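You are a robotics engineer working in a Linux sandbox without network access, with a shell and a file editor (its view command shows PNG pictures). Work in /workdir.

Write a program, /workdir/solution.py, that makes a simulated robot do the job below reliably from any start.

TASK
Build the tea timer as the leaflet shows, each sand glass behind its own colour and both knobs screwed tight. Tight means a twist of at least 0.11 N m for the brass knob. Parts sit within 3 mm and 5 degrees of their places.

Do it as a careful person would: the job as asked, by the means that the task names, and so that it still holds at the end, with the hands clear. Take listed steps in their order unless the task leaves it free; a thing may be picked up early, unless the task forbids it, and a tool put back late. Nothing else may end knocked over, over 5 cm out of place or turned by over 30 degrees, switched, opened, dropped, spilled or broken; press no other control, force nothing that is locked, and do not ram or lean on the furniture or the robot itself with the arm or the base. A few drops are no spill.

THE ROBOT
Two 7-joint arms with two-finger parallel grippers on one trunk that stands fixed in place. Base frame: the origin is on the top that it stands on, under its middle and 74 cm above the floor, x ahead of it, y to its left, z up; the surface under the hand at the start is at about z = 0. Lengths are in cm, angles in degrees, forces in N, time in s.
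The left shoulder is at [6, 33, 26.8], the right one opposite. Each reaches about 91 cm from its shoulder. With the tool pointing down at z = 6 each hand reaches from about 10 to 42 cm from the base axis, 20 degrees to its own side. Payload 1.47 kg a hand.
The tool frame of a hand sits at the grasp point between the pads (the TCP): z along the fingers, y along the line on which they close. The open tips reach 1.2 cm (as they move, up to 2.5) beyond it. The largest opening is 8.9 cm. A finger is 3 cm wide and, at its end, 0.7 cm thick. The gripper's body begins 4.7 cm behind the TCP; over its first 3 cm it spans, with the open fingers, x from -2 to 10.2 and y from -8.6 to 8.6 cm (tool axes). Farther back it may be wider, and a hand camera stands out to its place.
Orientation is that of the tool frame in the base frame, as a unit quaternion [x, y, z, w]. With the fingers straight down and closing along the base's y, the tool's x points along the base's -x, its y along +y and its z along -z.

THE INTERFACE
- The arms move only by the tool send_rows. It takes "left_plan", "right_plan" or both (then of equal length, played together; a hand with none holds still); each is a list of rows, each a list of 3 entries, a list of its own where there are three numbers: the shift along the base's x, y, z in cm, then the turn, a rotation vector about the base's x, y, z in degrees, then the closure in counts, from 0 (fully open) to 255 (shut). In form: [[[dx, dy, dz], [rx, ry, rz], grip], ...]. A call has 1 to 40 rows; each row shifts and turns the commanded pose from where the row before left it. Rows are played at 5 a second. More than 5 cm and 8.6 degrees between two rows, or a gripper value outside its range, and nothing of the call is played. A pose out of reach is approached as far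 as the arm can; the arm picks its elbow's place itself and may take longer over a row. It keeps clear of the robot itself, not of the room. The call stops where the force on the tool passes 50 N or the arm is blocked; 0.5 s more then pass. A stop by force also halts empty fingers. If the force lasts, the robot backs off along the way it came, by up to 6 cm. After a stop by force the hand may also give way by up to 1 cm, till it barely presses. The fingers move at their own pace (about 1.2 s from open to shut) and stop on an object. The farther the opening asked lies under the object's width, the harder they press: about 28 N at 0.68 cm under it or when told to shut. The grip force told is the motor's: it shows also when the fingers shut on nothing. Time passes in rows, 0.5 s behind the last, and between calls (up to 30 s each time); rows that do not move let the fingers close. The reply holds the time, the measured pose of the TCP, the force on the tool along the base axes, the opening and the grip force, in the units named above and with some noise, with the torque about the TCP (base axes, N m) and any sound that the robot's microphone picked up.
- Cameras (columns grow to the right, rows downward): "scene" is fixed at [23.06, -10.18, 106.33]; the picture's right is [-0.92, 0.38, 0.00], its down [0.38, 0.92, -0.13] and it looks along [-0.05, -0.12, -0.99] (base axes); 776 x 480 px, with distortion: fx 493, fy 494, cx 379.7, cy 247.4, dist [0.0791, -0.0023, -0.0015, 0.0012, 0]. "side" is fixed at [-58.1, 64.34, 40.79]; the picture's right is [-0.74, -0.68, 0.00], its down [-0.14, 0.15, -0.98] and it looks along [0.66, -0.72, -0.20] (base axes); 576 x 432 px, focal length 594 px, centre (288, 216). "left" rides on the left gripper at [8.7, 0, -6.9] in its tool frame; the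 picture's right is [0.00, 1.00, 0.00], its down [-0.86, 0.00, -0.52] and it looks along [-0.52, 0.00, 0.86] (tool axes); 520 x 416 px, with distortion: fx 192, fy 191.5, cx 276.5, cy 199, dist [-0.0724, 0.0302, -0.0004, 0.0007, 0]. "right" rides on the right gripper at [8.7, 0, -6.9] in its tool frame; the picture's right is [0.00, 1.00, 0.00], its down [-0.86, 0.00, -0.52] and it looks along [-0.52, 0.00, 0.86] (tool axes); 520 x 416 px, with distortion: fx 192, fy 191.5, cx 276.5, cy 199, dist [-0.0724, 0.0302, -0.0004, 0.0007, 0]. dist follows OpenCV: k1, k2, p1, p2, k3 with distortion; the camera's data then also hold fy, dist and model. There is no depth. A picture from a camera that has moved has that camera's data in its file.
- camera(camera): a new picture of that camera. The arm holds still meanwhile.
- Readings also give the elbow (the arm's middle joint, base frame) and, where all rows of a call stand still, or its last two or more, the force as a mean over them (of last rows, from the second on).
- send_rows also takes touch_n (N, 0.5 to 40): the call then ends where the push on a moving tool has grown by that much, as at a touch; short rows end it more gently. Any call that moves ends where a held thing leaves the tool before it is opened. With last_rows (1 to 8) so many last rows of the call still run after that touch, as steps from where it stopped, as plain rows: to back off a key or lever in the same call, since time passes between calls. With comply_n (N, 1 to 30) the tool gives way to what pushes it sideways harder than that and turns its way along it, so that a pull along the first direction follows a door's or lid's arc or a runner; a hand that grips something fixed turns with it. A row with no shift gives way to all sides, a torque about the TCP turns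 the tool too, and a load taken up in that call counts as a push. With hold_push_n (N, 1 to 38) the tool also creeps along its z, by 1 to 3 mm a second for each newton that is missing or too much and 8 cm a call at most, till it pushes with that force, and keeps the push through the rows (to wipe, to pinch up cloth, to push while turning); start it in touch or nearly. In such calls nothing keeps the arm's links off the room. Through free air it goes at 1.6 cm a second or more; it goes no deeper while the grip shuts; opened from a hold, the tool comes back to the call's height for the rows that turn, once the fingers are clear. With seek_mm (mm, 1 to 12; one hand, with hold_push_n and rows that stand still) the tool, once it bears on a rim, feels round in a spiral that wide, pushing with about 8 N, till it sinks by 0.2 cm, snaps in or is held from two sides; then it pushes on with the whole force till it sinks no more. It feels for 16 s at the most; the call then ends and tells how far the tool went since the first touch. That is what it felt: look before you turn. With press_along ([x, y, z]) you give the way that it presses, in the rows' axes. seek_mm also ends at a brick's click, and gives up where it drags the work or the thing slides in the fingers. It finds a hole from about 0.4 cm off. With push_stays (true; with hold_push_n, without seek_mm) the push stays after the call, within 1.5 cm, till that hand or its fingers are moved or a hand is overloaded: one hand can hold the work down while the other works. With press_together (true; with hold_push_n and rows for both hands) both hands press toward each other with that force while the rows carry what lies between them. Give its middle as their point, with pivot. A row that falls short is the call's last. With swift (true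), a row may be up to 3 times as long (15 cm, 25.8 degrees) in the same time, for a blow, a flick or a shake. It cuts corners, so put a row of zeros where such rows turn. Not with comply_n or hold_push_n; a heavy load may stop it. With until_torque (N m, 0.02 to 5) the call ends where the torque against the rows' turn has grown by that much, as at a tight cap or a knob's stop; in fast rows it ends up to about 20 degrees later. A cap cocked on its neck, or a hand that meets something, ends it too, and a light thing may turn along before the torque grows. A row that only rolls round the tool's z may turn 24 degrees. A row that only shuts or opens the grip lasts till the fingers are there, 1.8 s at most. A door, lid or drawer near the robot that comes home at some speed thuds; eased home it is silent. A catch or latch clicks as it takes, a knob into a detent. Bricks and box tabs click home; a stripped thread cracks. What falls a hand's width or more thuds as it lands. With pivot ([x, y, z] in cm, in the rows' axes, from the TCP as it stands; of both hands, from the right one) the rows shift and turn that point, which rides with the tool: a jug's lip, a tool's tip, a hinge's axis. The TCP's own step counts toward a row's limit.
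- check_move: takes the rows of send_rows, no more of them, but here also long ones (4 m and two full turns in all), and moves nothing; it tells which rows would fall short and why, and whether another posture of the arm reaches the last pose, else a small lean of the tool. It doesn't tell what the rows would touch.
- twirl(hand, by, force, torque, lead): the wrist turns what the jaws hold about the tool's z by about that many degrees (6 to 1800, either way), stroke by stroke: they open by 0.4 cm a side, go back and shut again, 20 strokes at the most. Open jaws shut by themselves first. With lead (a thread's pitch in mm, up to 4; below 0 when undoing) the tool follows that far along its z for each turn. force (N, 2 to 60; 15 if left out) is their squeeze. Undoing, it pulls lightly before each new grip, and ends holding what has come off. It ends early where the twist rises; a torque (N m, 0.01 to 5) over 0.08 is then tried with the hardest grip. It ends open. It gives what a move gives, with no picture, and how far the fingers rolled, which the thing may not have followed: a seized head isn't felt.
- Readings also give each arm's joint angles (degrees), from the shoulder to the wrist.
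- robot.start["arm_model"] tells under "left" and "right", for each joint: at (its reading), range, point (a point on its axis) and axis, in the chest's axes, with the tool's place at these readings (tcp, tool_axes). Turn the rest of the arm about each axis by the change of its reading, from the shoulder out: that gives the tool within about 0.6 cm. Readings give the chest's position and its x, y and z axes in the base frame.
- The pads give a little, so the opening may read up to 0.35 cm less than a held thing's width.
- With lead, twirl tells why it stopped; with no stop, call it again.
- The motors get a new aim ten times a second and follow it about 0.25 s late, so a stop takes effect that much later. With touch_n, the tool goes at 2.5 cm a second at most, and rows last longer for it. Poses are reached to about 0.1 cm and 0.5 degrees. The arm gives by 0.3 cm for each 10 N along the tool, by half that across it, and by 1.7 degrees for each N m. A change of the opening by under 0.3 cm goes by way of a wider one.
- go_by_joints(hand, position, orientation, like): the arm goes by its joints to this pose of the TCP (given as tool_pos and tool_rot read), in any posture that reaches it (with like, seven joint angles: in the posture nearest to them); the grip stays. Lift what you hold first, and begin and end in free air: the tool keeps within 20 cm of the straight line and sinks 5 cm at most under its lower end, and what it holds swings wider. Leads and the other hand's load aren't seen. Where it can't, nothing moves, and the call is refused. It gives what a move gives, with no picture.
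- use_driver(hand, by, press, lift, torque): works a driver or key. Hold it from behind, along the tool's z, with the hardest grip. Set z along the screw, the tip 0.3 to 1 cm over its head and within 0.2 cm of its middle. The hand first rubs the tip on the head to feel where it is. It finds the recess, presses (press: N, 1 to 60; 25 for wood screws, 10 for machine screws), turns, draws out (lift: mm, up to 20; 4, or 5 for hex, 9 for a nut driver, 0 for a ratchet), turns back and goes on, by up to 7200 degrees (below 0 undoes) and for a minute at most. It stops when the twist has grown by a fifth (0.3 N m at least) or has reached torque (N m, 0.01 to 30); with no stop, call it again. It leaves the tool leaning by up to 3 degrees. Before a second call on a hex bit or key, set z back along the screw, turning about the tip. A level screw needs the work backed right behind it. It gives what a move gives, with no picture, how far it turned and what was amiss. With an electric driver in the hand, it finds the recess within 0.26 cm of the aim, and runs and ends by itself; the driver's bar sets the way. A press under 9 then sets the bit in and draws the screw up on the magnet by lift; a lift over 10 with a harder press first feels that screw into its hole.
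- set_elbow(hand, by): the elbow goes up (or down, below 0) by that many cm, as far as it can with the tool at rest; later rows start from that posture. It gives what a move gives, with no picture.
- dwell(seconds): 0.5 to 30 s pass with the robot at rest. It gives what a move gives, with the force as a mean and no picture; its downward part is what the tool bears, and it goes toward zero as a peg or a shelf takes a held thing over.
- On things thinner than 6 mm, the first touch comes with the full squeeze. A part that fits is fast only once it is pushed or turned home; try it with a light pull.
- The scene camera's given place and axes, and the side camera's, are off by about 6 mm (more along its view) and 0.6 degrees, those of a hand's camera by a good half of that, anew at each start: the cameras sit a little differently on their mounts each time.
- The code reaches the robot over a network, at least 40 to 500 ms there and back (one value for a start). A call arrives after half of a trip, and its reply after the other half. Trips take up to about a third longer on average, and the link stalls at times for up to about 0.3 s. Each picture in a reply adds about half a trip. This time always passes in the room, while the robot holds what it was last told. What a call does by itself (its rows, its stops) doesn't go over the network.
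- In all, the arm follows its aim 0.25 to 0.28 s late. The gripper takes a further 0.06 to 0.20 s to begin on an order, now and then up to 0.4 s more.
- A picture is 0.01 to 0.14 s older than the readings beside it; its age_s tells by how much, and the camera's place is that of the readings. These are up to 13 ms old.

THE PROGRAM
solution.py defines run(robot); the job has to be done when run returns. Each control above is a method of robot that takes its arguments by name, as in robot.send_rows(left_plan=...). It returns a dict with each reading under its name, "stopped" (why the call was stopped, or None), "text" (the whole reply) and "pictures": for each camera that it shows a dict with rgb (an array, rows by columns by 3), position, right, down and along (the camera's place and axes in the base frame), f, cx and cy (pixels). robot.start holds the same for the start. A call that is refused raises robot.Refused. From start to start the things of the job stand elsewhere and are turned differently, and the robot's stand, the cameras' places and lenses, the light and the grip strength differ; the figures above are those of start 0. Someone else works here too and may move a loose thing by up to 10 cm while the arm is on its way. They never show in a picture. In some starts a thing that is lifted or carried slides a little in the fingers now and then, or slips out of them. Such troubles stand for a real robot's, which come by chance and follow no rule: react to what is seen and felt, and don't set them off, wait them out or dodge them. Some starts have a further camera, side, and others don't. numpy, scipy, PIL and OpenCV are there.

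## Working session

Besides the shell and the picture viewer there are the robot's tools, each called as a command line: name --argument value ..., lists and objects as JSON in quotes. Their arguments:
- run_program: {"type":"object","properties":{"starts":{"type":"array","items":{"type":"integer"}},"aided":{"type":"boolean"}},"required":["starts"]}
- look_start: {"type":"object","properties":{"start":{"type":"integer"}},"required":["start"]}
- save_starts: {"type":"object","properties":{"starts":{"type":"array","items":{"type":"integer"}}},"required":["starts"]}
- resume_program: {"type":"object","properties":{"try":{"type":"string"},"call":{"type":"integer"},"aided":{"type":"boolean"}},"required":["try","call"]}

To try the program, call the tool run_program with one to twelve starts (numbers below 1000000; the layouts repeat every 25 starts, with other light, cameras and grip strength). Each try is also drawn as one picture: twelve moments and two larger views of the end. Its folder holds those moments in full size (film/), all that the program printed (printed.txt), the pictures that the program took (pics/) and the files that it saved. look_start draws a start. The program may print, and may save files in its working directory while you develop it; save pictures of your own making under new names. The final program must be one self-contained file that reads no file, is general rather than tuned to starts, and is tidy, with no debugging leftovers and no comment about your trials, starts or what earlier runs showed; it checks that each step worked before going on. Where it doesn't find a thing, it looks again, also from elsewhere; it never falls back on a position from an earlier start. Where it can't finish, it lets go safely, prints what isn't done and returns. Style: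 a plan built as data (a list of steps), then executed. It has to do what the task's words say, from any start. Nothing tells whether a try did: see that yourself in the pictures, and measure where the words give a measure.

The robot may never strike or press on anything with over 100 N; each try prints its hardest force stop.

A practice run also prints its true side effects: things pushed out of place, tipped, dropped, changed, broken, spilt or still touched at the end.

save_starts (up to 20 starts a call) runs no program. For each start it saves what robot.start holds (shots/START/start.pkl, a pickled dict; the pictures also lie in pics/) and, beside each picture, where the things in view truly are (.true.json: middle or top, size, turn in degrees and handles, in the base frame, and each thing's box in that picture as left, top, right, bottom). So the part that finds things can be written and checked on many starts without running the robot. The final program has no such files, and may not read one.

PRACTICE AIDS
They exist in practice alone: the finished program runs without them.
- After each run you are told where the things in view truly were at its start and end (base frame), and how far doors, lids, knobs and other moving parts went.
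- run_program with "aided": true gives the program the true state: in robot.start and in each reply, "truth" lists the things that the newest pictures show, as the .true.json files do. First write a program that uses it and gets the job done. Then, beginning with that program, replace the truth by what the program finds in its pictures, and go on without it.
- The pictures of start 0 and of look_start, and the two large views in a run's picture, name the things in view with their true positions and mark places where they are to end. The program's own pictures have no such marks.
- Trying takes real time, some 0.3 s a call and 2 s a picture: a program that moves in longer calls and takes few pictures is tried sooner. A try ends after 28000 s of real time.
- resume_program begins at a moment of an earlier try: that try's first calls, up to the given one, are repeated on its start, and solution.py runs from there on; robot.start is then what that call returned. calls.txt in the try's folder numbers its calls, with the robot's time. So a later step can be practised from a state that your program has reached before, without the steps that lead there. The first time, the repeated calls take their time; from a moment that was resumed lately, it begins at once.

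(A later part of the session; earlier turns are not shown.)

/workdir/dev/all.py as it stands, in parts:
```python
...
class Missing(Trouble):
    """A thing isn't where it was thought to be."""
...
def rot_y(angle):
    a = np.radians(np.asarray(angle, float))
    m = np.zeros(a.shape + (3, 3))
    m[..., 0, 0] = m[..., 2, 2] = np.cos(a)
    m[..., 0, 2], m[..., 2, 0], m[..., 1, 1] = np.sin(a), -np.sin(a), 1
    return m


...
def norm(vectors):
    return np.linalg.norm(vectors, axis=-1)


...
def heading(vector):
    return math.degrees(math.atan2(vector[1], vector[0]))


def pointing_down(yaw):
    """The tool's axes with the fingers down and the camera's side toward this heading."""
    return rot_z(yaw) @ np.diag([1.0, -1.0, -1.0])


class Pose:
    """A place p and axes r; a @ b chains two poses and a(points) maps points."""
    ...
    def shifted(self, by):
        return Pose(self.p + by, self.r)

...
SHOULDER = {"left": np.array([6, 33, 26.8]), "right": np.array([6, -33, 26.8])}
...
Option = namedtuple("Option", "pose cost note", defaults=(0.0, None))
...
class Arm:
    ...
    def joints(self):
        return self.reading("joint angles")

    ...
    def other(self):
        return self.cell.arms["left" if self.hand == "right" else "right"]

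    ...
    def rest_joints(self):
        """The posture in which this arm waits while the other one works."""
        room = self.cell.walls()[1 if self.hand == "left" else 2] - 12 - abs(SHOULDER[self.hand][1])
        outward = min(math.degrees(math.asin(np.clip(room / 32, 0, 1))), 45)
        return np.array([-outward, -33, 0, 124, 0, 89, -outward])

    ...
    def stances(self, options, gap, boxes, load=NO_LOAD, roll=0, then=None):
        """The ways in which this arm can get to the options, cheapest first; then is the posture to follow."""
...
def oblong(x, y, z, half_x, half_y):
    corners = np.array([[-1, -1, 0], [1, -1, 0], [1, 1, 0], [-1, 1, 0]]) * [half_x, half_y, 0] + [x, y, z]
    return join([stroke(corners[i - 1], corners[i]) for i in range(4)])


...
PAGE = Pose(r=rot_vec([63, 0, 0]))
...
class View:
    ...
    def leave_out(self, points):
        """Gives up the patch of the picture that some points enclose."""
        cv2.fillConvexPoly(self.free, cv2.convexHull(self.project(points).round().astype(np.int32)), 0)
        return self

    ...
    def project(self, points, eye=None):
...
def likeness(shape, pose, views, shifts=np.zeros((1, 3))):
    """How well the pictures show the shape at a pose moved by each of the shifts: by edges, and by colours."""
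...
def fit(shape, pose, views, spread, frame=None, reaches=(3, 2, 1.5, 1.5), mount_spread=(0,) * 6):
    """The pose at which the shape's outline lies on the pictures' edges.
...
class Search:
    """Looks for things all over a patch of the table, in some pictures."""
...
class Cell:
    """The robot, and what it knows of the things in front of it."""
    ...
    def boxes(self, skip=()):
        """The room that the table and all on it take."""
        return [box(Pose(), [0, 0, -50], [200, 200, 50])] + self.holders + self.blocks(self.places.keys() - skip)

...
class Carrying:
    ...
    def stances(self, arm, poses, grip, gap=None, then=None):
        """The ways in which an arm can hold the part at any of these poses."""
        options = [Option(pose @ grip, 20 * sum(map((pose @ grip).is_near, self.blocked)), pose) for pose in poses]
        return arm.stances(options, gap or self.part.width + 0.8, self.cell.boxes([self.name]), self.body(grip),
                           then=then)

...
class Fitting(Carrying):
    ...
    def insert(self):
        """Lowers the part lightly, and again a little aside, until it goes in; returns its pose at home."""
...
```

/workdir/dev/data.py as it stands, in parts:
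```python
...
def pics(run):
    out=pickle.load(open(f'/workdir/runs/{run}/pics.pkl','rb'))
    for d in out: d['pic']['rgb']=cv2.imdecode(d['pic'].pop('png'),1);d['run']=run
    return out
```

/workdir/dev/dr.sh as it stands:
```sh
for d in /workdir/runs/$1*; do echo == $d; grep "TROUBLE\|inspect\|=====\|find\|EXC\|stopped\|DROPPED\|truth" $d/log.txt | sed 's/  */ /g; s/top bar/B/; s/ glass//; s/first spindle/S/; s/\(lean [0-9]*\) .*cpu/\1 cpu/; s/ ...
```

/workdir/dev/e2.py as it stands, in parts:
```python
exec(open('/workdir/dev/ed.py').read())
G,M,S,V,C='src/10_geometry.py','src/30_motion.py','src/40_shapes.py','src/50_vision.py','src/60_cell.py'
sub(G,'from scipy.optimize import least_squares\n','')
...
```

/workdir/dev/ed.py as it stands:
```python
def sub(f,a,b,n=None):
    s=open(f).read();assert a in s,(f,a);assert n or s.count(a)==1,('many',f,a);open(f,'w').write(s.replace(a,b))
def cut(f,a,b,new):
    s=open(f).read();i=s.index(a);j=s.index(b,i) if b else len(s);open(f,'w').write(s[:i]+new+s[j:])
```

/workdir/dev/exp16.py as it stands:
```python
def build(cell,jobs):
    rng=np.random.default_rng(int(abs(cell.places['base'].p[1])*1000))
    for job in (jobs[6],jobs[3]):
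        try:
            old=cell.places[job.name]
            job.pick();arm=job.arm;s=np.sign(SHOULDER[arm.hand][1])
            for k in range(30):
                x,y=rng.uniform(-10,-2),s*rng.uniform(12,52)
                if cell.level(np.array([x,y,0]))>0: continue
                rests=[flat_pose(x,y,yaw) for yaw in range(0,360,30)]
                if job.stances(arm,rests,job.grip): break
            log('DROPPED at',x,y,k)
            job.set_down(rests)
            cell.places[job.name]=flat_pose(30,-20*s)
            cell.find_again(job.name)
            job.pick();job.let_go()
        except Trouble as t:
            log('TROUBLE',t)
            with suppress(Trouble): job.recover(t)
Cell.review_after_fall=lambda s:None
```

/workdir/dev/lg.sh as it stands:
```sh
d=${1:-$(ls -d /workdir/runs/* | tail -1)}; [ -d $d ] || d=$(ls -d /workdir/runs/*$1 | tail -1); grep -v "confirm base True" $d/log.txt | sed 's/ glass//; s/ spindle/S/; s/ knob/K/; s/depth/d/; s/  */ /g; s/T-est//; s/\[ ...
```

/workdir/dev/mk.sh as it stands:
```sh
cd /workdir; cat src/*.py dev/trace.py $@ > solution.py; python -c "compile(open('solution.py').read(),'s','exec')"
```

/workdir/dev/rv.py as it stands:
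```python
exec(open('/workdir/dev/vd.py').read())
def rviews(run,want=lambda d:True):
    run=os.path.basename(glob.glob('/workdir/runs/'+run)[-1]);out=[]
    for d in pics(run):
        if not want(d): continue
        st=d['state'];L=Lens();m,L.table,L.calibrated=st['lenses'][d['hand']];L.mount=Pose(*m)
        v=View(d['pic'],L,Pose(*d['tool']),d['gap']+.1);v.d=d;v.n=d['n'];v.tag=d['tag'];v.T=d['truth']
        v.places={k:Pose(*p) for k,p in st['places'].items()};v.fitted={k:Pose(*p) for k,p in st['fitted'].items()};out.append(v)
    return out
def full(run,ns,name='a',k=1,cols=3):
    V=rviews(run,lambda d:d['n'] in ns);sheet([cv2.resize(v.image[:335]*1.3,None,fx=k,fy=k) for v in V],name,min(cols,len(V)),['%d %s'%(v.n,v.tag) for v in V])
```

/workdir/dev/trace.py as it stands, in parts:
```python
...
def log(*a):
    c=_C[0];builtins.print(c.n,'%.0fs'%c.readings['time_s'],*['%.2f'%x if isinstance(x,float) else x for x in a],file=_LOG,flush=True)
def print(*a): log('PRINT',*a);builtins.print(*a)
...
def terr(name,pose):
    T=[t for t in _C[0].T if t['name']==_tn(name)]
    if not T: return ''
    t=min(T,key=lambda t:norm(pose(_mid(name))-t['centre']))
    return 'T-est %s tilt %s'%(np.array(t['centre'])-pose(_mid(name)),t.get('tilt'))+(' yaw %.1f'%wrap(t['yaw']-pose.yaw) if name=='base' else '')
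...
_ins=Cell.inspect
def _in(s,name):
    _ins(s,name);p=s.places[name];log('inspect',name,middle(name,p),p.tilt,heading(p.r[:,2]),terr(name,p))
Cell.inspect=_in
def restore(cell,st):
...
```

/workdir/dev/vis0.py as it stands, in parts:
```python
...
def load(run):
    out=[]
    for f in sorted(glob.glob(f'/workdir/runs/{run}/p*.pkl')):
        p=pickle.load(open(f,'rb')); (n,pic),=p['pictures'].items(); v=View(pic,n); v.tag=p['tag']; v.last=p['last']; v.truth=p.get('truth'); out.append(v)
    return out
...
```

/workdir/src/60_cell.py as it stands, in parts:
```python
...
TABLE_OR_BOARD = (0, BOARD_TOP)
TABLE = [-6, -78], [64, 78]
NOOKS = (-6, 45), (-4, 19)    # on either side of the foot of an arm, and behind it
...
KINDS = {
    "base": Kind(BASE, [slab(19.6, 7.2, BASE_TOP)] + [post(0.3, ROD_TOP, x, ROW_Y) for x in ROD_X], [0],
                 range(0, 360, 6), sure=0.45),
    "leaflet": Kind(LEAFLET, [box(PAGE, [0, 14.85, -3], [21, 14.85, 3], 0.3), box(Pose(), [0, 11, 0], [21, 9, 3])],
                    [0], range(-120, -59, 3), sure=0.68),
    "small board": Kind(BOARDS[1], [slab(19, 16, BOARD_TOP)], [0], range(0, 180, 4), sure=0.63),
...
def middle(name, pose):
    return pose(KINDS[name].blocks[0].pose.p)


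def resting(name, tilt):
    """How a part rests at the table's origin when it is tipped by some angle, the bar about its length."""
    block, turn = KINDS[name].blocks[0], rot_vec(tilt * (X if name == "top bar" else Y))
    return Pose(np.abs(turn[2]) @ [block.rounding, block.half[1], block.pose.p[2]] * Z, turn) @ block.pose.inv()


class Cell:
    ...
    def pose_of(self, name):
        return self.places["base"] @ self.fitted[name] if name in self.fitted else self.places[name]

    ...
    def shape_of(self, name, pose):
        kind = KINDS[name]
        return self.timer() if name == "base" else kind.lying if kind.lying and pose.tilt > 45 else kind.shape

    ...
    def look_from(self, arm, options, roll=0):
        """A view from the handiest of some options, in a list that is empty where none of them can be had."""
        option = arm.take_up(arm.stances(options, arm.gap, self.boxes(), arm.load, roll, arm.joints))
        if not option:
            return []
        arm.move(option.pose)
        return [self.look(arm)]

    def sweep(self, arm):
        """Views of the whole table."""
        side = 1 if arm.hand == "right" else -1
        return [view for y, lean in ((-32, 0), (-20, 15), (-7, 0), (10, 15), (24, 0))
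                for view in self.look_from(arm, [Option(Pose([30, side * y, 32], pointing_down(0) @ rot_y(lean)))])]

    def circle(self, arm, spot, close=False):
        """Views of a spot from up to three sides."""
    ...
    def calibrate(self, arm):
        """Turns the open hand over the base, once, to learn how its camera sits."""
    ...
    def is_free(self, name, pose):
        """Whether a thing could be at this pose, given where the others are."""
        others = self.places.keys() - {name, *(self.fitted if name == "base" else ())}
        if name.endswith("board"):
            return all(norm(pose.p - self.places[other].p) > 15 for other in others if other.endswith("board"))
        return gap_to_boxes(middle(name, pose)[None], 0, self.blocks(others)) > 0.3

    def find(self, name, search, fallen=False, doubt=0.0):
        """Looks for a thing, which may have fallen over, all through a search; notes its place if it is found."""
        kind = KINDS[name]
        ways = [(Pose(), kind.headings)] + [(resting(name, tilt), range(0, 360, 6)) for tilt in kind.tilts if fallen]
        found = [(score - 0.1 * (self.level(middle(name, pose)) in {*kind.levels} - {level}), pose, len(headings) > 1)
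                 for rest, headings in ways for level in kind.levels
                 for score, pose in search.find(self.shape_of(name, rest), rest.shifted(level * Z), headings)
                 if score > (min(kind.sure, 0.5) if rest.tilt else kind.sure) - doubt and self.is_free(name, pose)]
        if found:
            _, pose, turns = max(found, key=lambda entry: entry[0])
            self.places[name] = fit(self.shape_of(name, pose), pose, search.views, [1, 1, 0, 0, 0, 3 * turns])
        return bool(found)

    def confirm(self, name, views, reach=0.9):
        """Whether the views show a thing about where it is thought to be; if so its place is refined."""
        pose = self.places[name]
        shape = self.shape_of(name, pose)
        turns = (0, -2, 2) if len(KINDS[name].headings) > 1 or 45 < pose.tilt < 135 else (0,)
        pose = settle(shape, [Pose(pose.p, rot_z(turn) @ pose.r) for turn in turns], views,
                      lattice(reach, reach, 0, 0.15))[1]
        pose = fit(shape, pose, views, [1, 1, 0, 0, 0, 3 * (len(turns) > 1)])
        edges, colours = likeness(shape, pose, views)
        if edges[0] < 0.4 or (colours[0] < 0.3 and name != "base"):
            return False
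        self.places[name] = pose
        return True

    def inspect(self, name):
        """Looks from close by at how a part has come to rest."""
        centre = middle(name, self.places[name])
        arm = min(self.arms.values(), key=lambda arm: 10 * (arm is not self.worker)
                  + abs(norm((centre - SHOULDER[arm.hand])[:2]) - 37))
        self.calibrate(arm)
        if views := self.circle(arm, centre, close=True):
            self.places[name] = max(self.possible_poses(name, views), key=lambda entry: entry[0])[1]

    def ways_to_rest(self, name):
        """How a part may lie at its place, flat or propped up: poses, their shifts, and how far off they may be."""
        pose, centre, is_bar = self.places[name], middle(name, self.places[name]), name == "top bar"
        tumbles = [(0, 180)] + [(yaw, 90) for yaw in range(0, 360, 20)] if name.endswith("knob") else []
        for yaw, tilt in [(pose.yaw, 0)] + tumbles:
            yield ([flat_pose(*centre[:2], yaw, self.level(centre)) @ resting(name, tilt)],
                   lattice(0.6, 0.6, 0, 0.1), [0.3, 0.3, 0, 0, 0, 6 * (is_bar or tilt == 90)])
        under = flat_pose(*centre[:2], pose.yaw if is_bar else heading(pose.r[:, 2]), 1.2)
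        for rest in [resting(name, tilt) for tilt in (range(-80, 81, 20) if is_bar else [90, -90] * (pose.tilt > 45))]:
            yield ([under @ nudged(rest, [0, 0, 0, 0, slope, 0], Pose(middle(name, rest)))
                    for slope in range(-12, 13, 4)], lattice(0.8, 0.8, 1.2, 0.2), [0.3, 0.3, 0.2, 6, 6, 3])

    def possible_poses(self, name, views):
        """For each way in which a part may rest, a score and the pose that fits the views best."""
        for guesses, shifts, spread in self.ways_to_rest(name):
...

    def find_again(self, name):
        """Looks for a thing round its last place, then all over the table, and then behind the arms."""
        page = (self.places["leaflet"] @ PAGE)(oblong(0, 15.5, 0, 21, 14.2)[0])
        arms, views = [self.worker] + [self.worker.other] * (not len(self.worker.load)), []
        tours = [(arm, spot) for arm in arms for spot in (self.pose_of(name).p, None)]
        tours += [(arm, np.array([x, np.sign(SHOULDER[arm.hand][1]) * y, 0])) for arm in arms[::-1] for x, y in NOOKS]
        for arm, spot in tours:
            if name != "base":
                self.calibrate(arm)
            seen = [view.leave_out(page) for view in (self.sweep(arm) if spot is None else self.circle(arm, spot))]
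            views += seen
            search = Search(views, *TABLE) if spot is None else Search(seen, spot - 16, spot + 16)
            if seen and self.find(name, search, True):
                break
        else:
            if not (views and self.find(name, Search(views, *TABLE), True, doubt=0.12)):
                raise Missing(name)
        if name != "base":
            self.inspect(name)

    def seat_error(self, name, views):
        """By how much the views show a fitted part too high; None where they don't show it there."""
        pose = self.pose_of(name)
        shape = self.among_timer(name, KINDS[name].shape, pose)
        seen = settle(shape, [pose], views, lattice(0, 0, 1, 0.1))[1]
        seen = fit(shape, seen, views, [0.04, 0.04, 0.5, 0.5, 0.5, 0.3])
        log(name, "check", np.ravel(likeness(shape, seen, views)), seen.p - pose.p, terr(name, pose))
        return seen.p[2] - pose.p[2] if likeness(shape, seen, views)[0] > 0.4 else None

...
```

```bash
cd /workdir && python - <<'P'
import sys; sys.path.insert(0,'dev')
from ed import *
f='src/60_cell.py'
cut(f,'    def find(self, name','    def confirm(','''    def find(self, name, search, fallen=False, doubt=0.0, refuted=()):
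        """Looks for a thing, which may have fallen over, all through a search; notes its place if it is found."""
        kind = KINDS[name]
        ways = [(Pose(), kind.headings)] + [(resting(name, tilt), range(0, 360, 6)) for tilt in kind.tilts if fallen]
        found = [(score - 0.1 * (self.level(middle(name, pose)) in {*kind.levels} - {level}), pose, len(headings) > 1)
                 for rest, headings in ways for level in kind.levels
                 for score, pose in search.find(self.shape_of(name, rest), rest.shifted(level * Z), headings)
                 if score > (min(kind.sure, 0.5) if rest.tilt else kind.sure) - doubt and self.is_free(name, pose)
                 and not any(is_alike(name, pose, other) for other in refuted)]
        if found:
            _, pose, turns = max(found, key=lambda entry: entry[0])
            self.places[name] = fit(self.shape_of(name, pose), pose, search.views, [1, 1, 0, 0, 0, 3 * turns])
        return bool(found)

''')
cut(f,'    def inspect(','    def ways_to_rest(','''    def inspect(self, name):
        """Looks from close by at how a part has come to rest; tells whether it really is there."""
        centre = middle(name, self.places[name])
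        arm = min(self.arms.values(), key=lambda arm: 10 * (arm is not self.worker)
                  + abs(norm((centre - SHOULDER[arm.hand])[:2]) - 37))
        self.calibrate(arm)
        views = self.circle(arm, centre, close=True) or self.circle(arm.other, centre, close=True)
        if not views:
            return False
        pose = self.places[name] = max(self.possible_poses(name, views), key=lambda entry: entry[0])[1]
        return likeness(self.shape_of(name, pose), pose, views)[0] > 0.38 and self.is_free(name, pose)

''')
cut(f,'    def find_again(','    def seat_error(','''    def searches(self, name):
        """Round a thing's last place, all over the table and behind the arms: searches, and the doubt to allow."""
        page = (self.places["leaflet"] @ PAGE)(oblong(0, 15.5, 0, 21, 14.2)[0])
        arms, views = [self.worker] + [self.worker.other] * (not len(self.worker.load)), []
        tours = [(arm, spot) for arm in arms for spot in (self.pose_of(name).p, None)]
        tours += [(arm, np.array([x, np.sign(SHOULDER[arm.hand][1]) * y, 0])) for arm in arms for x, y in NOOKS]
        for arm, spot in tours:
            if name != "base":
                self.calibrate(arm)
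            if seen := self.sweep(arm) if spot is None else self.circle(arm, spot):
                views += [view.leave_out(page) for view in seen]
                yield Search(views, *TABLE) if spot is None else Search(seen, spot - 16, spot + 16), 0
        if views:
            yield Search(views, *TABLE), 0.12

    def find_again(self, name):
        """Looks for a thing that has gone astray, until a close look bears out what was found."""
        last, refuted = self.places[name], []
        for search, doubt in self.searches(name):
            for _ in range(2):
                if not self.find(name, search, True, doubt, refuted):
                    break
                guess = self.places[name]
                if name == "base" or self.inspect(name):
                    return
                refuted.append(guess)
                self.places[name] = last
        raise Missing(name)

''')
sub(f,'''def resting(name, tilt):''','''def is_alike(name, pose, other):
    return norm(middle(name, pose) - middle(name, other)) < 4 and abs(pose.tilt - other.tilt) < 45


def resting(name, tilt):''')
sub(f,'TABLE = [-6, -78], [64, 78]','TABLE = [-12, -78], [64, 78]')
sub('dev/trace.py',"_ins(s,name);p=s.places[name];log('inspect',name,middle(name,p),p.tilt,heading(p.r[:,2]),terr(name,p))","r=_ins(s,name);p=s.places[name];log('inspect',name,bool(r),middle(name,p),p.tilt,heading(p.r[:,2]),terr(name,p));return r")
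P
sh dev/mk.sh dev/exp16.py; cat dev/c3.py; python - <<'P'
exec(open('/workdir/dev/rv.py').read())
V=rviews('039_start230',lambda d:100<d['n']<=138 and d['hand']=='right')
for v in V: print(v.n,v.tool.p.round(),round(v.tool.yaw),v.project(np.array([-8.1,-13.2,1])).round())
full('039_start230',[v.n for v in V],k=.8)
P
```

```text
exec(open('/workdir/dev/rv.py').read())
ims=[];N=[]
for run,lo,hi,tgt,n in eval(sys.argv[1]):
    V=rviews(run,lambda d:lo<d['n']<=hi);tgt=np.array(tgt,float)
    V=sorted(V,key=lambda v:norm(v.eye.p-tgt))
    V=[v for v in V if 40<v.project(tgt)[0]<480 and 30<v.project(tgt)[1]<300][:n]
    ims+=[draw(v,[],tgt,2,1.3,80) for v in V];N+=[run[-3:]+' %d'%v.n for v in V]
sheet(ims,'a',4,N)Traceback (most recent call last):
  File "<stdin>", line 4, in <module>
  File "<string>", line 11, in full
  File "/workdir/dev/sheet.py", line 3, in sheet
    h=max(i.shape[0] for i in ims);w=max(i.shape[1] for i in ims);rows=-(-len(ims)//cols)
ValueError: max() iterable argument is empty
```

View /workdir/pics/a.png

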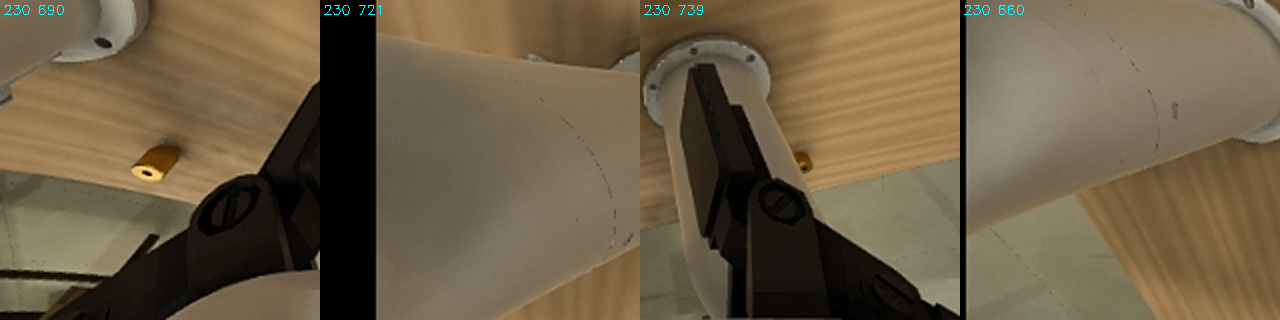

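```bash
cd /workdir && sh dev/lg.sh runs/039_start230 170 | sed -n 3,22p;  python - <<'P'
import pickle,numpy as np
for r in ('039_start230','039_start231'):
  for d in pickle.load(open('/workdir/runs/%s/pics.pkl'%r,'rb')):
    if (60<d['n']<=140 if r[-1]=='0' else 235<d['n']): print(d['n'],d['hand'][0],d['tool'][0].round(),round(np.degrees(np.arctan2(d['tool'][1][1,0],d['tool'][1][0,0]))),end='; ')
  print()
P
```

```text
49 95s confirm firstK True [.76 .98] d [.09 .14] .0  [-.01 -.08 .05] tilt 0
53 103s DROPPED at -8.09 -13.24 0
82 178s find base True [.76 .99] [22.61 -22.44 0.] .00  [.19 .14 0.] tilt 0 yaw -.0
94 200s find firstK False
109 225s REFUSED go_by_joints it found no way there; nothing moved (array([-19., 19., 84., 96., 161., -82., -113.]), array([63., 31., 10., 60., 161., -85., -108.]))
110 230s REFUSED go_by_joints it found no way there; nothing moved (array([21., 26., 49., 78., 160., -84., -109.]), array([63., 31., 10., 60., 161., -85., -108.]))
111 231s REFUSED go_by_joints it found no way there; nothing moved (array([40., 29., 33., 69., 158., -85., -107.]), array([63., 31., 10., 60., 161., -85., -108.]))
114 241s JOINTS left [-40. -26. 35. 72. 161. 10. -72.] [-79. -53. 36. 74. 164. 58. -56.] [-52. -36. 47. 70. 143. 46. -78.] [32.66 -3.68 97.72]
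115 243s JOINTS left [-52. -36. 47. 70. 143. 46. -78.] [-117. -80. 36. 75. 167. 105. -41.] [-100. -60. 62. 72. 130. 92. -59.] [56.51 -14.34 60.02]
115 243s find firstK False
132 285s find firstK False
138 311s find firstK False
138 311s TROUBLE the firstK isn't where it should be
143 380s JOINTS right [70. -11. 103. 115. 145. -68. -158.] [101. -64. 71. 105. 143. -52. -170.] [104. -16. 104. 111. 96. -90. -142.] [-31.92 -33.91 54.79]
155 399s find firstK True [.72 .73] [20.86 -55.94 2.2] .00  [-.36 -.96 -1.25] tilt 0
180 434s inspect firstK [20.52 -56.91 1.85] .00 .00  [-.02 .01 .05] tilt 0
180 434s truth [([-8.1, -13.2, 1.0], 0), ([20.5, -56.9, 1.9], 0)]
180 434s ===== firstS right lean 15 [-.63 0. 8.37] .16 [-42. -43. -1. 143. 15. 81. -90.] cpu 5
190 451s confirm firstS True [.87 1.] d [.04 .1] .0  [.06 -.01 -.03] tilt 0
194 460s DROPPED at -3.84 -16.90 1
77 l [ 29. -18.  19.] -30; 81 l [ 29. -19.  19.] -140; 88 l [35. 20. 30.] 0; 91 l [29. 24. 30.] 120; 94 l [32. 24. 30.] 60; 99 l [30. 32. 32.] 0; 106 l [30. 20. 32.] 0; 109 l [30.  7. 32.] 0; 124 l [-13.  16.  30.] 90; 127 l [-14.  17.  30.] 150; 132 l [-12.  16.  30.] -120; 
253 r [34. 17. 30.] -30; 257 r [30. 15. 30.] -90; 262 r [27. 16. 30.] -150; 267 r [ 30. -32.  32.] 0; 272 r [ 30. -20.  32.] 0; 275 r [30. -7. 32.] 0; 278 r [30. 10. 32.] 0; 283 l [34. 17. 30.] -30; 286 l [34. 22. 30.] 30; 289 l [29. 24. 30.] 120; 294 l [30. 32. 32.] 0; 301 l [30. 20. 32.] 0; 304 l [30.  7. 32.] 0; 307 l [ 30. -10.  32.] 0; 
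```

```bash
cd /workdir && grep -n -A8 "def travel_cost" src/20_kinematics.py; python - <<'P'
exec(open('/workdir/dev/rv.py').read())
os.chdir('/tmp');exec(open('/workdir/dev/trace.py').read());print=builtins.print
for run in ('039_start230','039_start236','039_start232'):
  S=pickle.load(open('/workdir/runs/%s/state.pkl'%run,'rb'));st=S[min(S)]
  class R: start=dict(st['readings'])
  cell=Cell(R);restore(cell,st)
  for hand in ('left','right'):
    arm=cell.arms[hand];side=1 if hand=='right' else -1
    cell.readings[hand+'_joint angles']=arm.rest_joints()
    out=[]
    for y, lean in ((-32, 0), (-20, 15), (-7, 0), (10, 15), (24, 0)):
        s=arm.stances([Option(Pose([x, side * y, 32], pointing_down(0) @ rot_y(lean)),(x-30)/3) for x in (30,33,36)],8.8,cell.boxes(),then=arm.joints)
        out.append([(int(t.option.pose.p[0]),round(t.cost,1),int(t.joints[4])) for t in s[:2]])
        if s: cell.readings[hand+'_joint angles']=s[0].joints
    print(hand,out)
P
```

```text
72:def travel_cost(joints, others):
73-    """A price for the way between postures; turning the wrist over costs extra."""
74-    change = np.abs(joints - others)
75-    return change.max(-1) / 300 + np.round(change[..., 4] / 180)
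76-
77-
78-def follow(hand, joints, places, turns):
79-    """Where postures end up when their tools move on to nearby poses with the least joint motion."""
80-    for _ in range(3):
left [[(30, 0.1, 1), (33, 1.0, 1)], [(33, 1.3, 7), (36, 10.4, 163)], [(30, 0.1, 5), (33, 1.1, 2)], [(30, 0.2, -15), (33, 2.0, -11)], [(30, 0.2, 2), (33, 1.8, -3)]]
right [[(30, 0.2, 1), (33, 1.2, 1)], [(30, 0.1, -7), (33, 1.1, -4)], [(30, 0.1, 0), (33, 1.1, 2)], [(30, 0.2, -15), (33, 2.1, -11)], []]
left [[(30, 0.1, 1), (33, 1.1, 1)], [(30, 0.1, -7), (33, 1.1, -4)], [(30, 0.1, 0), (33, 1.1, 2)], [(30, 0.2, -15), (33, 2.1, -11)], [(30, 0.2, 2), (33, 1.8, -3)]]
right [[(30, 0.1, 1), (33, 1.1, 1)], [(30, 0.1, -7), (33, 1.1, -4)], [(30, 0.1, 0), (33, 1.1, 2)], [(30, 0.2, -15), (33, 2.1, -11)], [(30, 0.2, 2), (33, 1.8, -3)]]
left [[(30, 0.2, 1), (33, 1.2, 1)], [(30, 0.1, -7), (33, 1.1, -4)], [(30, 0.1, 0), (33, 1.1, 2)], [(30, 0.2, -15), (33, 2.1, -11)], [(30, 1.7, 2), (33, 3.2, -3)]]
right [[(30, 0.1, 1), (33, 1.1, 1)], [(30, 0.1, -7), (33, 1.1, -4)], [(30, 0.1, 0), (33, 1.1, 2)], [(30, 0.2, -15), (33, 2.1, -11)], [(30, 0.2, 2), (33, 1.8, -3)]]
```

```bash
cd /workdir && python - <<'P'
import sys; sys.path.insert(0,'dev')
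from ed import *
f='src/60_cell.py'
sub(f,'''        return [view for y, lean in ((-32, 0), (-20, 15), (-7, 0), (10, 15), (24, 0))
                for view in self.look_from(arm, [Option(Pose([30, side * y, 32], pointing_down(0) @ rot_y(lean)))])]
''','''        stops = [Pose([30, side * y, 32], pointing_down(0) @ rot_y(lean))
                 for y, lean in ((-32, 0), (-20, 15), (-7, 0), (10, 15), (24, 0))]
        return [view for stop in stops for view in self.look_from(arm, [Option(stop), Option(stop.shifted(3 * X), 1)])]
''')
P
sh dev/mk.sh dev/exp16.py
```

```text
(no output)
```

run_program --starts '[231,233,236,241]' --aided true

```text
start 231: the program ran to its end; ended at 566 s after 405 calls; force stops 0; side effects: none; picture: runs/040_start231/film.png
truly, at the start (base frame, cm): timer base middle [25.8, -17.8, 6.3], turned -50.0 degrees; green sand glass middle [24.4, 0.5, 6.0], turned -174.0 degrees; red sand glass middle [31.9, 6.8, 6.0], turned -174.0 degrees; yellow sand glass middle [23.3, 11.5, 6.0], turned -174.0 degrees; top bar middle [18.7, -41.5, 2.5], turned -94.0 degrees; spindle middle [31.1, -36.4, 5.2], turned 176.0 degrees; spindle middle [30.3, -48.3, 5.2], turned 176.0 degrees; brass knob middle [26.4, -39.5, 1.9], turned 144.0 degrees; brass knob middle [26.5, -44.4, 1.9], turned 84.0 degrees; tea timer leaflet middle [50.0, -13.1, 13.3], turned -93.0 degrees; sand glass board middle [27.4, 6.4, 0.9], turned -84.0 degrees
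truly, at the end (base frame, cm): timer base middle [25.8, -17.8, 6.3], turned -50.0 degrees; green sand glass middle [24.4, 0.5, 6.0], turned -174.0 degrees; red sand glass middle [31.9, 6.8, 6.0], turned -174.0 degrees; yellow sand glass middle [23.3, 11.5, 6.0], turned -174.0 degrees; top bar middle [18.7, -41.5, 2.5], turned -94.0 degrees; spindle middle [38.0, -56.0, 4.3], turned -138.0 degrees; spindle middle [30.3, -48.3, 5.2], turned 176.0 degrees; brass knob middle [43.9, -56.0, 1.0], turned -84.0 degrees; brass knob middle [26.5, -44.4, 1.9], turned 84.0 degrees; spindle board middle [24.7, -41.9, 1.5], turned -94.0 degrees
Not done: green glass, red glass, yellow glass, first spindle, second spindle, top bar, first knob, second knob.

start 233: the program ran to its end; ended at 571 s after 380 calls; force stops 0; side effects: none; picture: runs/040_start233/film.png
truly, at the start (base frame, cm): timer base middle [21.3, -18.1, 6.3], turned 152.0 degrees; green sand glass middle [22.7, 0.4, 6.0], turned 179.0 degrees; red sand glass middle [30.8, 5.9, 6.0], turned 179.0 degrees; yellow sand glass middle [22.8, 11.4, 6.0], turned 179.0 degrees; top bar middle [22.0, -46.8, 2.5], turned -81.0 degrees; spindle middle [33.0, -39.0, 5.2], turned -171.0 degrees; spindle middle [34.8, -50.9, 5.2], turned -171.0 degrees; brass knob middle [25.3, -36.3, 1.9], turned -134.0 degrees; brass knob middle [29.0, -49.3, 1.9], turned -171.0 degrees; tea timer leaflet middle [54.8, -26.5, 13.3], turned -87.0 degrees; sand glass board middle [26.3, 5.9, 0.9], turned -91.0 degrees
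truly, at the end (base frame, cm): timer base middle [21.3, -18.1, 6.3], turned 152.0 degrees; green sand glass middle [22.7, 0.4, 6.0], turned 179.0 degrees; red sand glass middle [30.8, 5.9, 6.0], turned 179.0 degrees; yellow sand glass middle [22.8, 11.4, 6.0], turned 179.0 degrees; top bar middle [22.0, -46.8, 2.5], turned -81.0 degrees; spindle middle [45.9, -55.9, 4.3], turned 114.0 degrees; spindle middle [34.8, -50.9, 5.2], turned -171.0 degrees; brass knob middle [-4.5, -26.1, 1.0], turned 36.0 degrees; brass knob middle [29.0, -49.3, 1.9], turned -171.0 degrees; spindle board middle [28.0, -45.9, 1.5], turned -81.0 degrees
Not done: green glass, red glass, yellow glass, first spindle, second spindle, top bar, first knob, second knob.

start 236: the program ran to its end; ended at 598 s after 369 calls; force stops 0; side effects: none; picture: runs/040_start236/film.png
truly, at the start (base frame, cm): timer base middle [21.1, 1.7, 6.3], turned 88.0 degrees; green sand glass middle [20.2, 18.3, 6.0], turned 177.0 degrees; red sand glass middle [28.5, 23.3, 6.0], turned 177.0 degrees; yellow sand glass middle [20.8, 29.3, 6.0], turned 177.0 degrees; top bar middle [19.4, -23.8, 2.5], turned -92.0 degrees; spindle middle [31.6, -18.3, 5.2], turned 178.0 degrees; spindle middle [31.1, -30.3, 5.2], turned 178.0 degrees; brass knob middle [26.7, -22.6, 1.9], turned -75.0 degrees; brass knob middle [26.7, -27.4, 1.9], turned 166.0 degrees; tea timer leaflet middle [52.5, -3.1, 13.3], turned -77.0 degrees; spindle board middle [25.4, -24.0, 1.5], turned -92.0 degrees
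truly, at the end (base frame, cm): timer base middle [21.1, 1.7, 6.3], turned 88.0 degrees; green sand glass middle [20.2, 18.3, 6.0], turned 177.0 degrees; red sand glass middle [28.5, 23.3, 6.0], turned 177.0 degrees; yellow sand glass middle [20.8, 29.3, 6.0], turned 177.0 degrees; top bar middle [19.4, -23.8, 2.5], turned -92.0 degrees; spindle middle [40.1, -20.0, 4.3], turned 81.0 degrees; spindle middle [31.1, -30.3, 5.2], turned 178.0 degrees; brass knob middle [26.7, -22.6, 1.9], turned -75.0 degrees; brass knob middle [34.0, -4.0, 1.0], turned -100.0 degrees; spindle board middle [25.4, -24.0, 1.5], turned -92.0 degrees
Not done: green glass, red glass, yellow glass, first spindle, second spindle, top bar, first knob, second knob.

start 241: the program ran to its end; ended at 497 s after 336 calls; force stops 0; side effects: none; picture: runs/040_start241/film.png
truly, at the start (base frame, cm): timer base middle [21.3, -17.0, 6.3], turned 162.0 degrees; green sand glass middle [20.2, 1.7, 6.0], turned -175.0 degrees; red sand glass middle [27.6, 7.9, 6.0], turned -175.0 degrees; yellow sand glass middle [19.1, 12.6, 6.0], turned -175.0 degrees; top bar middle [20.0, -41.6, 2.5], turned -108.0 degrees; spindle middle [33.3, -39.7, 5.2], turned 162.0 degrees; spindle middle [29.5, -51.1, 5.2], turned 162.0 degrees; brass knob middle [21.6, -26.9, 1.0], turned 142.0 degrees; brass knob middle [25.1, -47.0, 1.9], turned 162.0 degrees; tea timer leaflet middle [51.6, -25.0, 13.3], turned -85.0 degrees; sand glass board middle [23.1, 7.5, 0.9], turned -85.0 degrees
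truly, at the end (base frame, cm): timer base middle [21.3, -17.0, 6.3], turned 162.0 degrees; green sand glass middle [20.2, 1.7, 6.0], turned -175.0 degrees; red sand glass middle [27.6, 7.9, 6.0], turned -175.0 degrees; yellow sand glass middle [19.1, 12.6, 6.0], turned -175.0 degrees; top bar middle [20.0, -41.6, 2.5], turned -108.0 degrees; spindle middle [-3.5, -44.2, 4.3], turned 57.0 degrees; spindle middle [29.5, -51.1, 5.2], turned 162.0 degrees; brass knob middle [42.0, -56.0, 1.0], turned -131.0 degrees; brass knob middle [25.1, -47.0, 1.9], turned 162.0 degrees; spindle board middle [25.7, -43.5, 1.5], turned -108.0 degrees
Not done: green glass, red glass, yellow glass, first spindle, second spindle, top bar, first knob, second knob.
```

```bash
cd /workdir; sh dev/dr.sh 040 | sed 's/first knob/K/' | awk '/False$/{n++;next} {if(n)printf "(%d x False) ",n; n=0; print}' | cut -c1-120; grep -h "JOINTS\|REFUSED" runs/040*/log.txt | cut -c1-150
```

```text
== /workdir/runs/040_start231
37 ===== K right lean 0 cpu 12
51 DROPPED at -6.97 -50.58 0
(1 x False) 110 find K True [.65 .72] [26.76 -43.54 2.2 ] .00  [-.26 -.86 -1.25] tilt 0
134 inspect K False [26.53 -44.38 1.85] .00 .00  [-.03 -.02 .05] tilt 0
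(1 x False) 154 find base True [.81 .96] [25.79 -17.77 0. ] .00  [.01 -.03 0. ] tilt 0 yaw .4
(2 x False) 199 find K True [.88 .84] [-7.07 -50.64 0. ] .00  [.07 .04 .05] tilt 0
223 inspect K True [-7.07 -50.63 .95] .00 .00  [.07 .03 .05] tilt 0
223 ===== K right lean 0 cpu 15
252 ===== S right lean 0 cpu 3
263 DROPPED at -5.53 -51.72 0
(4 x False) 348 find S True [.63 .99] [-5.54 -51.73 0. ] .00  [.04 -.07 -.03] tilt 0
372 inspect S True [-5.54 -51.77 4.33] .00 .00  [.04 -.03 -.03] tilt 0
372 ===== S right lean 0 cpu 8
== /workdir/runs/040_start233
37 ===== K right lean 15 cpu 14
51 DROPPED at -4.50 -26.10 0
(1 x False) 103 find K True [.74 .82] [-4.88 -26.12 0. ] .00  [.38 .02 .05] tilt 0
137 inspect K True [-4.4 -26.11 .95] .00 .00  [-.1 .01 .05] tilt 0
137 ===== K right lean 15 cpu 14
140 TROUBLE the right arm finds no way for the K
142 ===== S right lean 0 cpu 3
157 DROPPED at -9.18 -45.10 0
(1 x False) 208 find S True [.34 .54] [22.26 -37.1 1.72] 90.00  [11.74 -9.55 3.48] tilt 0
232 inspect S False [22.18 -41.22 2.47] 88.76 -80.93  [12.62 -9.68 2.73] tilt 0
232 find S True [.37 .59] [34.82 -50.56 1.72] 90.00  [.34 3.97 3.48] tilt 0
259 inspect S False [34.64 -54.09 3.36] 102.26 86.67  [.16 3.19 1.84] tilt 0
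279 find base True [.83 .98] [21.3 -18.15 0. ] .00  [-0. .05 0. ] tilt 0 yaw .2
(2 x False) 324 find S True [.66 .93] [-9.19 -45.08 0. ] .00  [-.01 -.02 -.03] tilt 0
348 inspect S True [-9.2 -45.1 4.33] .00 .00  [-0. -0. -.03] tilt 0
348 ===== S right lean 15 cpu 9
== /workdir/runs/040_start236
38 ===== K right lean 0 cpu 13
52 DROPPED at -7.01 -16.36 0
95 find K True [.72 .71] [-7.41 -16.33 0. ] .00  [.41 .03 .05] tilt 0
122 inspect K True [-6.97 -16.33 .95] .00 .00  [-.03 .03 .05] tilt 0
122 ===== K right lean 15 cpu 14
153 ===== S right lean 0 cpu 3
164 DROPPED at -7.44 -27.72 0
(2 x False) 239 find base True [.71 .97] [21.09 1.78 0. ] .00  [.01 -.08 0. ] tilt 0 yaw -.6
(3 x False) 305 find S True [.6 .94] [-7.46 -27.79 0. ] .00  [.06 .09 -.03] tilt 0
331 inspect S True [-7.47 -27.75 4.33] .00 .00  [.07 .05 -.03] tilt 0
331 ===== S right lean 15 cpu 9
== /workdir/runs/040_start241
37 ===== K right lean 15 cpu 15
51 DROPPED at -8.93 -46.72 0
(1 x False) 94 find K True [.73 .83] [25.35 -46.3 2.2 ] .00  [-.25 -.7 -1.25] tilt 0
119 inspect K False [25.04 -47. 1.85] .00 .00  [.06 0. .05] tilt 0
(1 x False) 139 find base True [.78 .98] [21.28 -17.09 0. ] .00  [.02 .09 0. ] tilt 0 yaw -.3
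(2 x False) 184 find K True [.91 .94] [-8.86 -46.55 0. ] .00  [.06 -.05 .05] tilt 0
208 inspect K True [-8.85 -46.57 .95] .00 .00  [.05 -.03 .05] tilt 0
208 ===== K right lean 15 cpu 15
238 ===== S right lean 0 cpu 3
249 DROPPED at -3.66 -44.09 0
(1 x False) 300 find S True [.41 .59] [16.83 -42.91 1.72] 90.00  [13.98 -4.07 3.48] tilt 0
327 inspect S True [15.18 -47.21 1.8 ] 103.66 -108.50  [14.32 -3.89 3.4 ] tilt 0
327 ===== none S cpu 0
327 ===== none S cpu 0
327 TROUBLE no arm can take hold of the S
55 93s REFUSED go_by_joints it found no way there; nothing moved (array([   2.,  -17.,  -52.,  133.,  -74.,    9., -130.]), array([ -21.,   21.,  -77.
55 93s REFUSED go_by_joints it found no way there; nothing moved (array([   2.,  -17.,  -52.,  133.,  -74.,    9., -130.]), array([ -10.,    2.,  -64.
116 190s JOINTS right [-92. -42. -31. 118. 134. -56.  71.] [-29. -61. -21. 115. 105. -35.  62.] [-48. -53. -25. 108. 146. -22.  29.] [ -2.8  -70.68  6
129 211s JOINTS right [128. -47.   7. 143.   5.  84.  42.] [101. -68.  -8. 121.  39.  98.  64.] [ 43. -60.  -6. 115.  63. 137.  36.] [ -7.91 -22.29  5
144 258s JOINTS right [158.  -8.   3. 117. 169. -81. -47.] [ 32. -97.  39. 108. 165. -65.  36.] [118. -34.  54. 129. -76. 135. -95.] [ -7.73 -20.85  5
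147 261s JOINTS right [106. -19.  64. 119. -81. 140. -91.] [ 96. -59.  37. 120. -55. 122. -70.] [138. -38.  26. 116. -66. 152. -51.] [  5.85 -24.52  6
180 316s JOINTS right [-110.  -46.    5.   67.  161.   87.  -43.] [-131.  -53.   20.   49.  170.  143.   -4.] [-126.  -51.   26.   48.  156.  142.  -1
57 102s REFUSED go_by_joints it found no way there; nothing moved (array([  34.,  -55.,   -8.,  127.,  -93.,   -1., -134.]), array([  16.,  -57.,    9
57 102s REFUSED go_by_joints it found no way there; nothing moved (array([  34.,  -55.,   -8.,  127.,  -93.,   -1., -134.]), array([  25.,  -56.,    0
60 107s REFUSED go_by_joints it found no way there; nothing moved (array([  18.,  -57.,    9.,  113., -168.,  -89., -142.]), array([  40.,  -50.,   52
61 109s REFUSED go_by_joints it found no way there; nothing moved (array([  30.,  -53.,   31.,  119., -156.,  -89.,  -60.]), array([  40.,  -50.,   52
78 167s JOINTS right [  44.  -49.   52.  125. -144.  -90.   24.] [  26. -109.    4.  106. -170.  -90.  139.] [122. -29.  73. 115. -42. 148.  68.] [ -9
253 367s REFUSED go_by_joints it found no way there; nothing moved (array([-19., -37., -10., 130.,  80.,  27.,  17.]), array([-23., -34., -22., 120., 
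```

```bash
cd /workdir && sed -i 's/    if m\[2\] not in(.find.,.inspect.)/    if m[2] not in os.environ.get("W","find inspect").split()/' dev/c8.py && W=inspect python dev/c8.py /tmp/o3.pkl '040*' && python - <<'P'
import pickle,numpy as np
np.set_printoptions(precision=2,suppress=True)
for o in pickle.load(open('/tmp/o3.pkl','rb')): print(o[3],'%s/%d e%.1f par%.2f %s sh%.1f t%.0f n%d'%(o[1][-3:],o[2],o[4],o[5],o[6],o[7],o[8],o[9]))
P
grep -n "SPINDLE" src/40_shapes.py
```

```text
first knob 231/134 e34.1 par0.73 [0.79 0.97] sh1.0 t0 n3
first knob 231/223 e0.1 par0.85 [0.9  0.95] sh0.0 t0 n3
first spindle 231/372 e0.1 par0.70 [0.77 0.91] sh0.0 t0 n3
first knob 233/137 e0.1 par0.86 [0.89 0.91] sh0.0 t0 n3
first spindle 233/232 e31.7 par0.41 [0.41 0.61] sh1.0 t89 n3
first spindle 233/259 e44.8 par0.14 [0.14 0.43] sh0.0 t102 n3
first spindle 233/348 e0.0 par0.67 [0.72 0.82] sh0.0 t0 n3
first knob 236/122 e0.1 par0.88 [0.92 0.94] sh0.0 t0 n3
first spindle 236/331 e0.1 par0.66 [0.71 0.93] sh0.0 t0 n3
first knob 241/119 e33.9 par0.72 [0.77 0.98] sh1.0 t0 n3
first knob 241/208 e0.1 par0.87 [0.93 0.91] sh0.0 t0 n3
first spindle 241/327 e19.1 par0.39 [0.39 0.47] sh0.0 t104 n3
119:GLASS_LENGTH, SPINDLE_LENGTH, BAR_THICKNESS, KNOB_HEIGHT = 10.3, 8.65, 0.8, 1.9
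135:SPINDLE = Shape(
136:    [Round([(0.82, 0), (0.82, SPINDLE_LENGTH), (0.35, SPINDLE_LENGTH), (0.35, SPINDLE_LENGTH + 0.001)])],
137:    [("hole", 0.5, [(0, 0, SPINDLE_LENGTH)]), ("beech", 0.5, spots([0], [0], [1, 3, 5])),
138:     ("hole", -0.5, spots([-0.45, 0.45], [-0.45, 0.45], [SPINDLE_LENGTH]))])
167:LYING_SPINDLE = Shape(SPINDLE.solids, [("wood", 0.35, spots([0], [-0.3, 0.3], np.linspace(0.4, 8.25, 6))),
169:                                       ("edge", 0.3, spots([0], [-0.4, 0.4], [0, SPINDLE_LENGTH])),
170:                                       ("edge", -0.8, spots([0], [-0.78, 0.78], [-1, SPINDLE_LENGTH + 1]) + BESIDE)])
180:HELD_SPINDLE = Shape([Round([(0.82, z) for z in (0, 1, 1.35, 7.3, 7.65, SPINDLE_LENGTH)]
181:                            + [(0.35, SPINDLE_LENGTH), (0.35, SPINDLE_LENGTH + 0.001)])])
```

```bash
cd /workdir && sed -i 's/pose, views)\[0\] > 0.38 and self.is_free/pose, views)[0] > 0.46 and self.is_free/' src/60_cell.py && grep -c "0.46 and" src/60_cell.py && sh dev/mk.sh
```

```text
1
```

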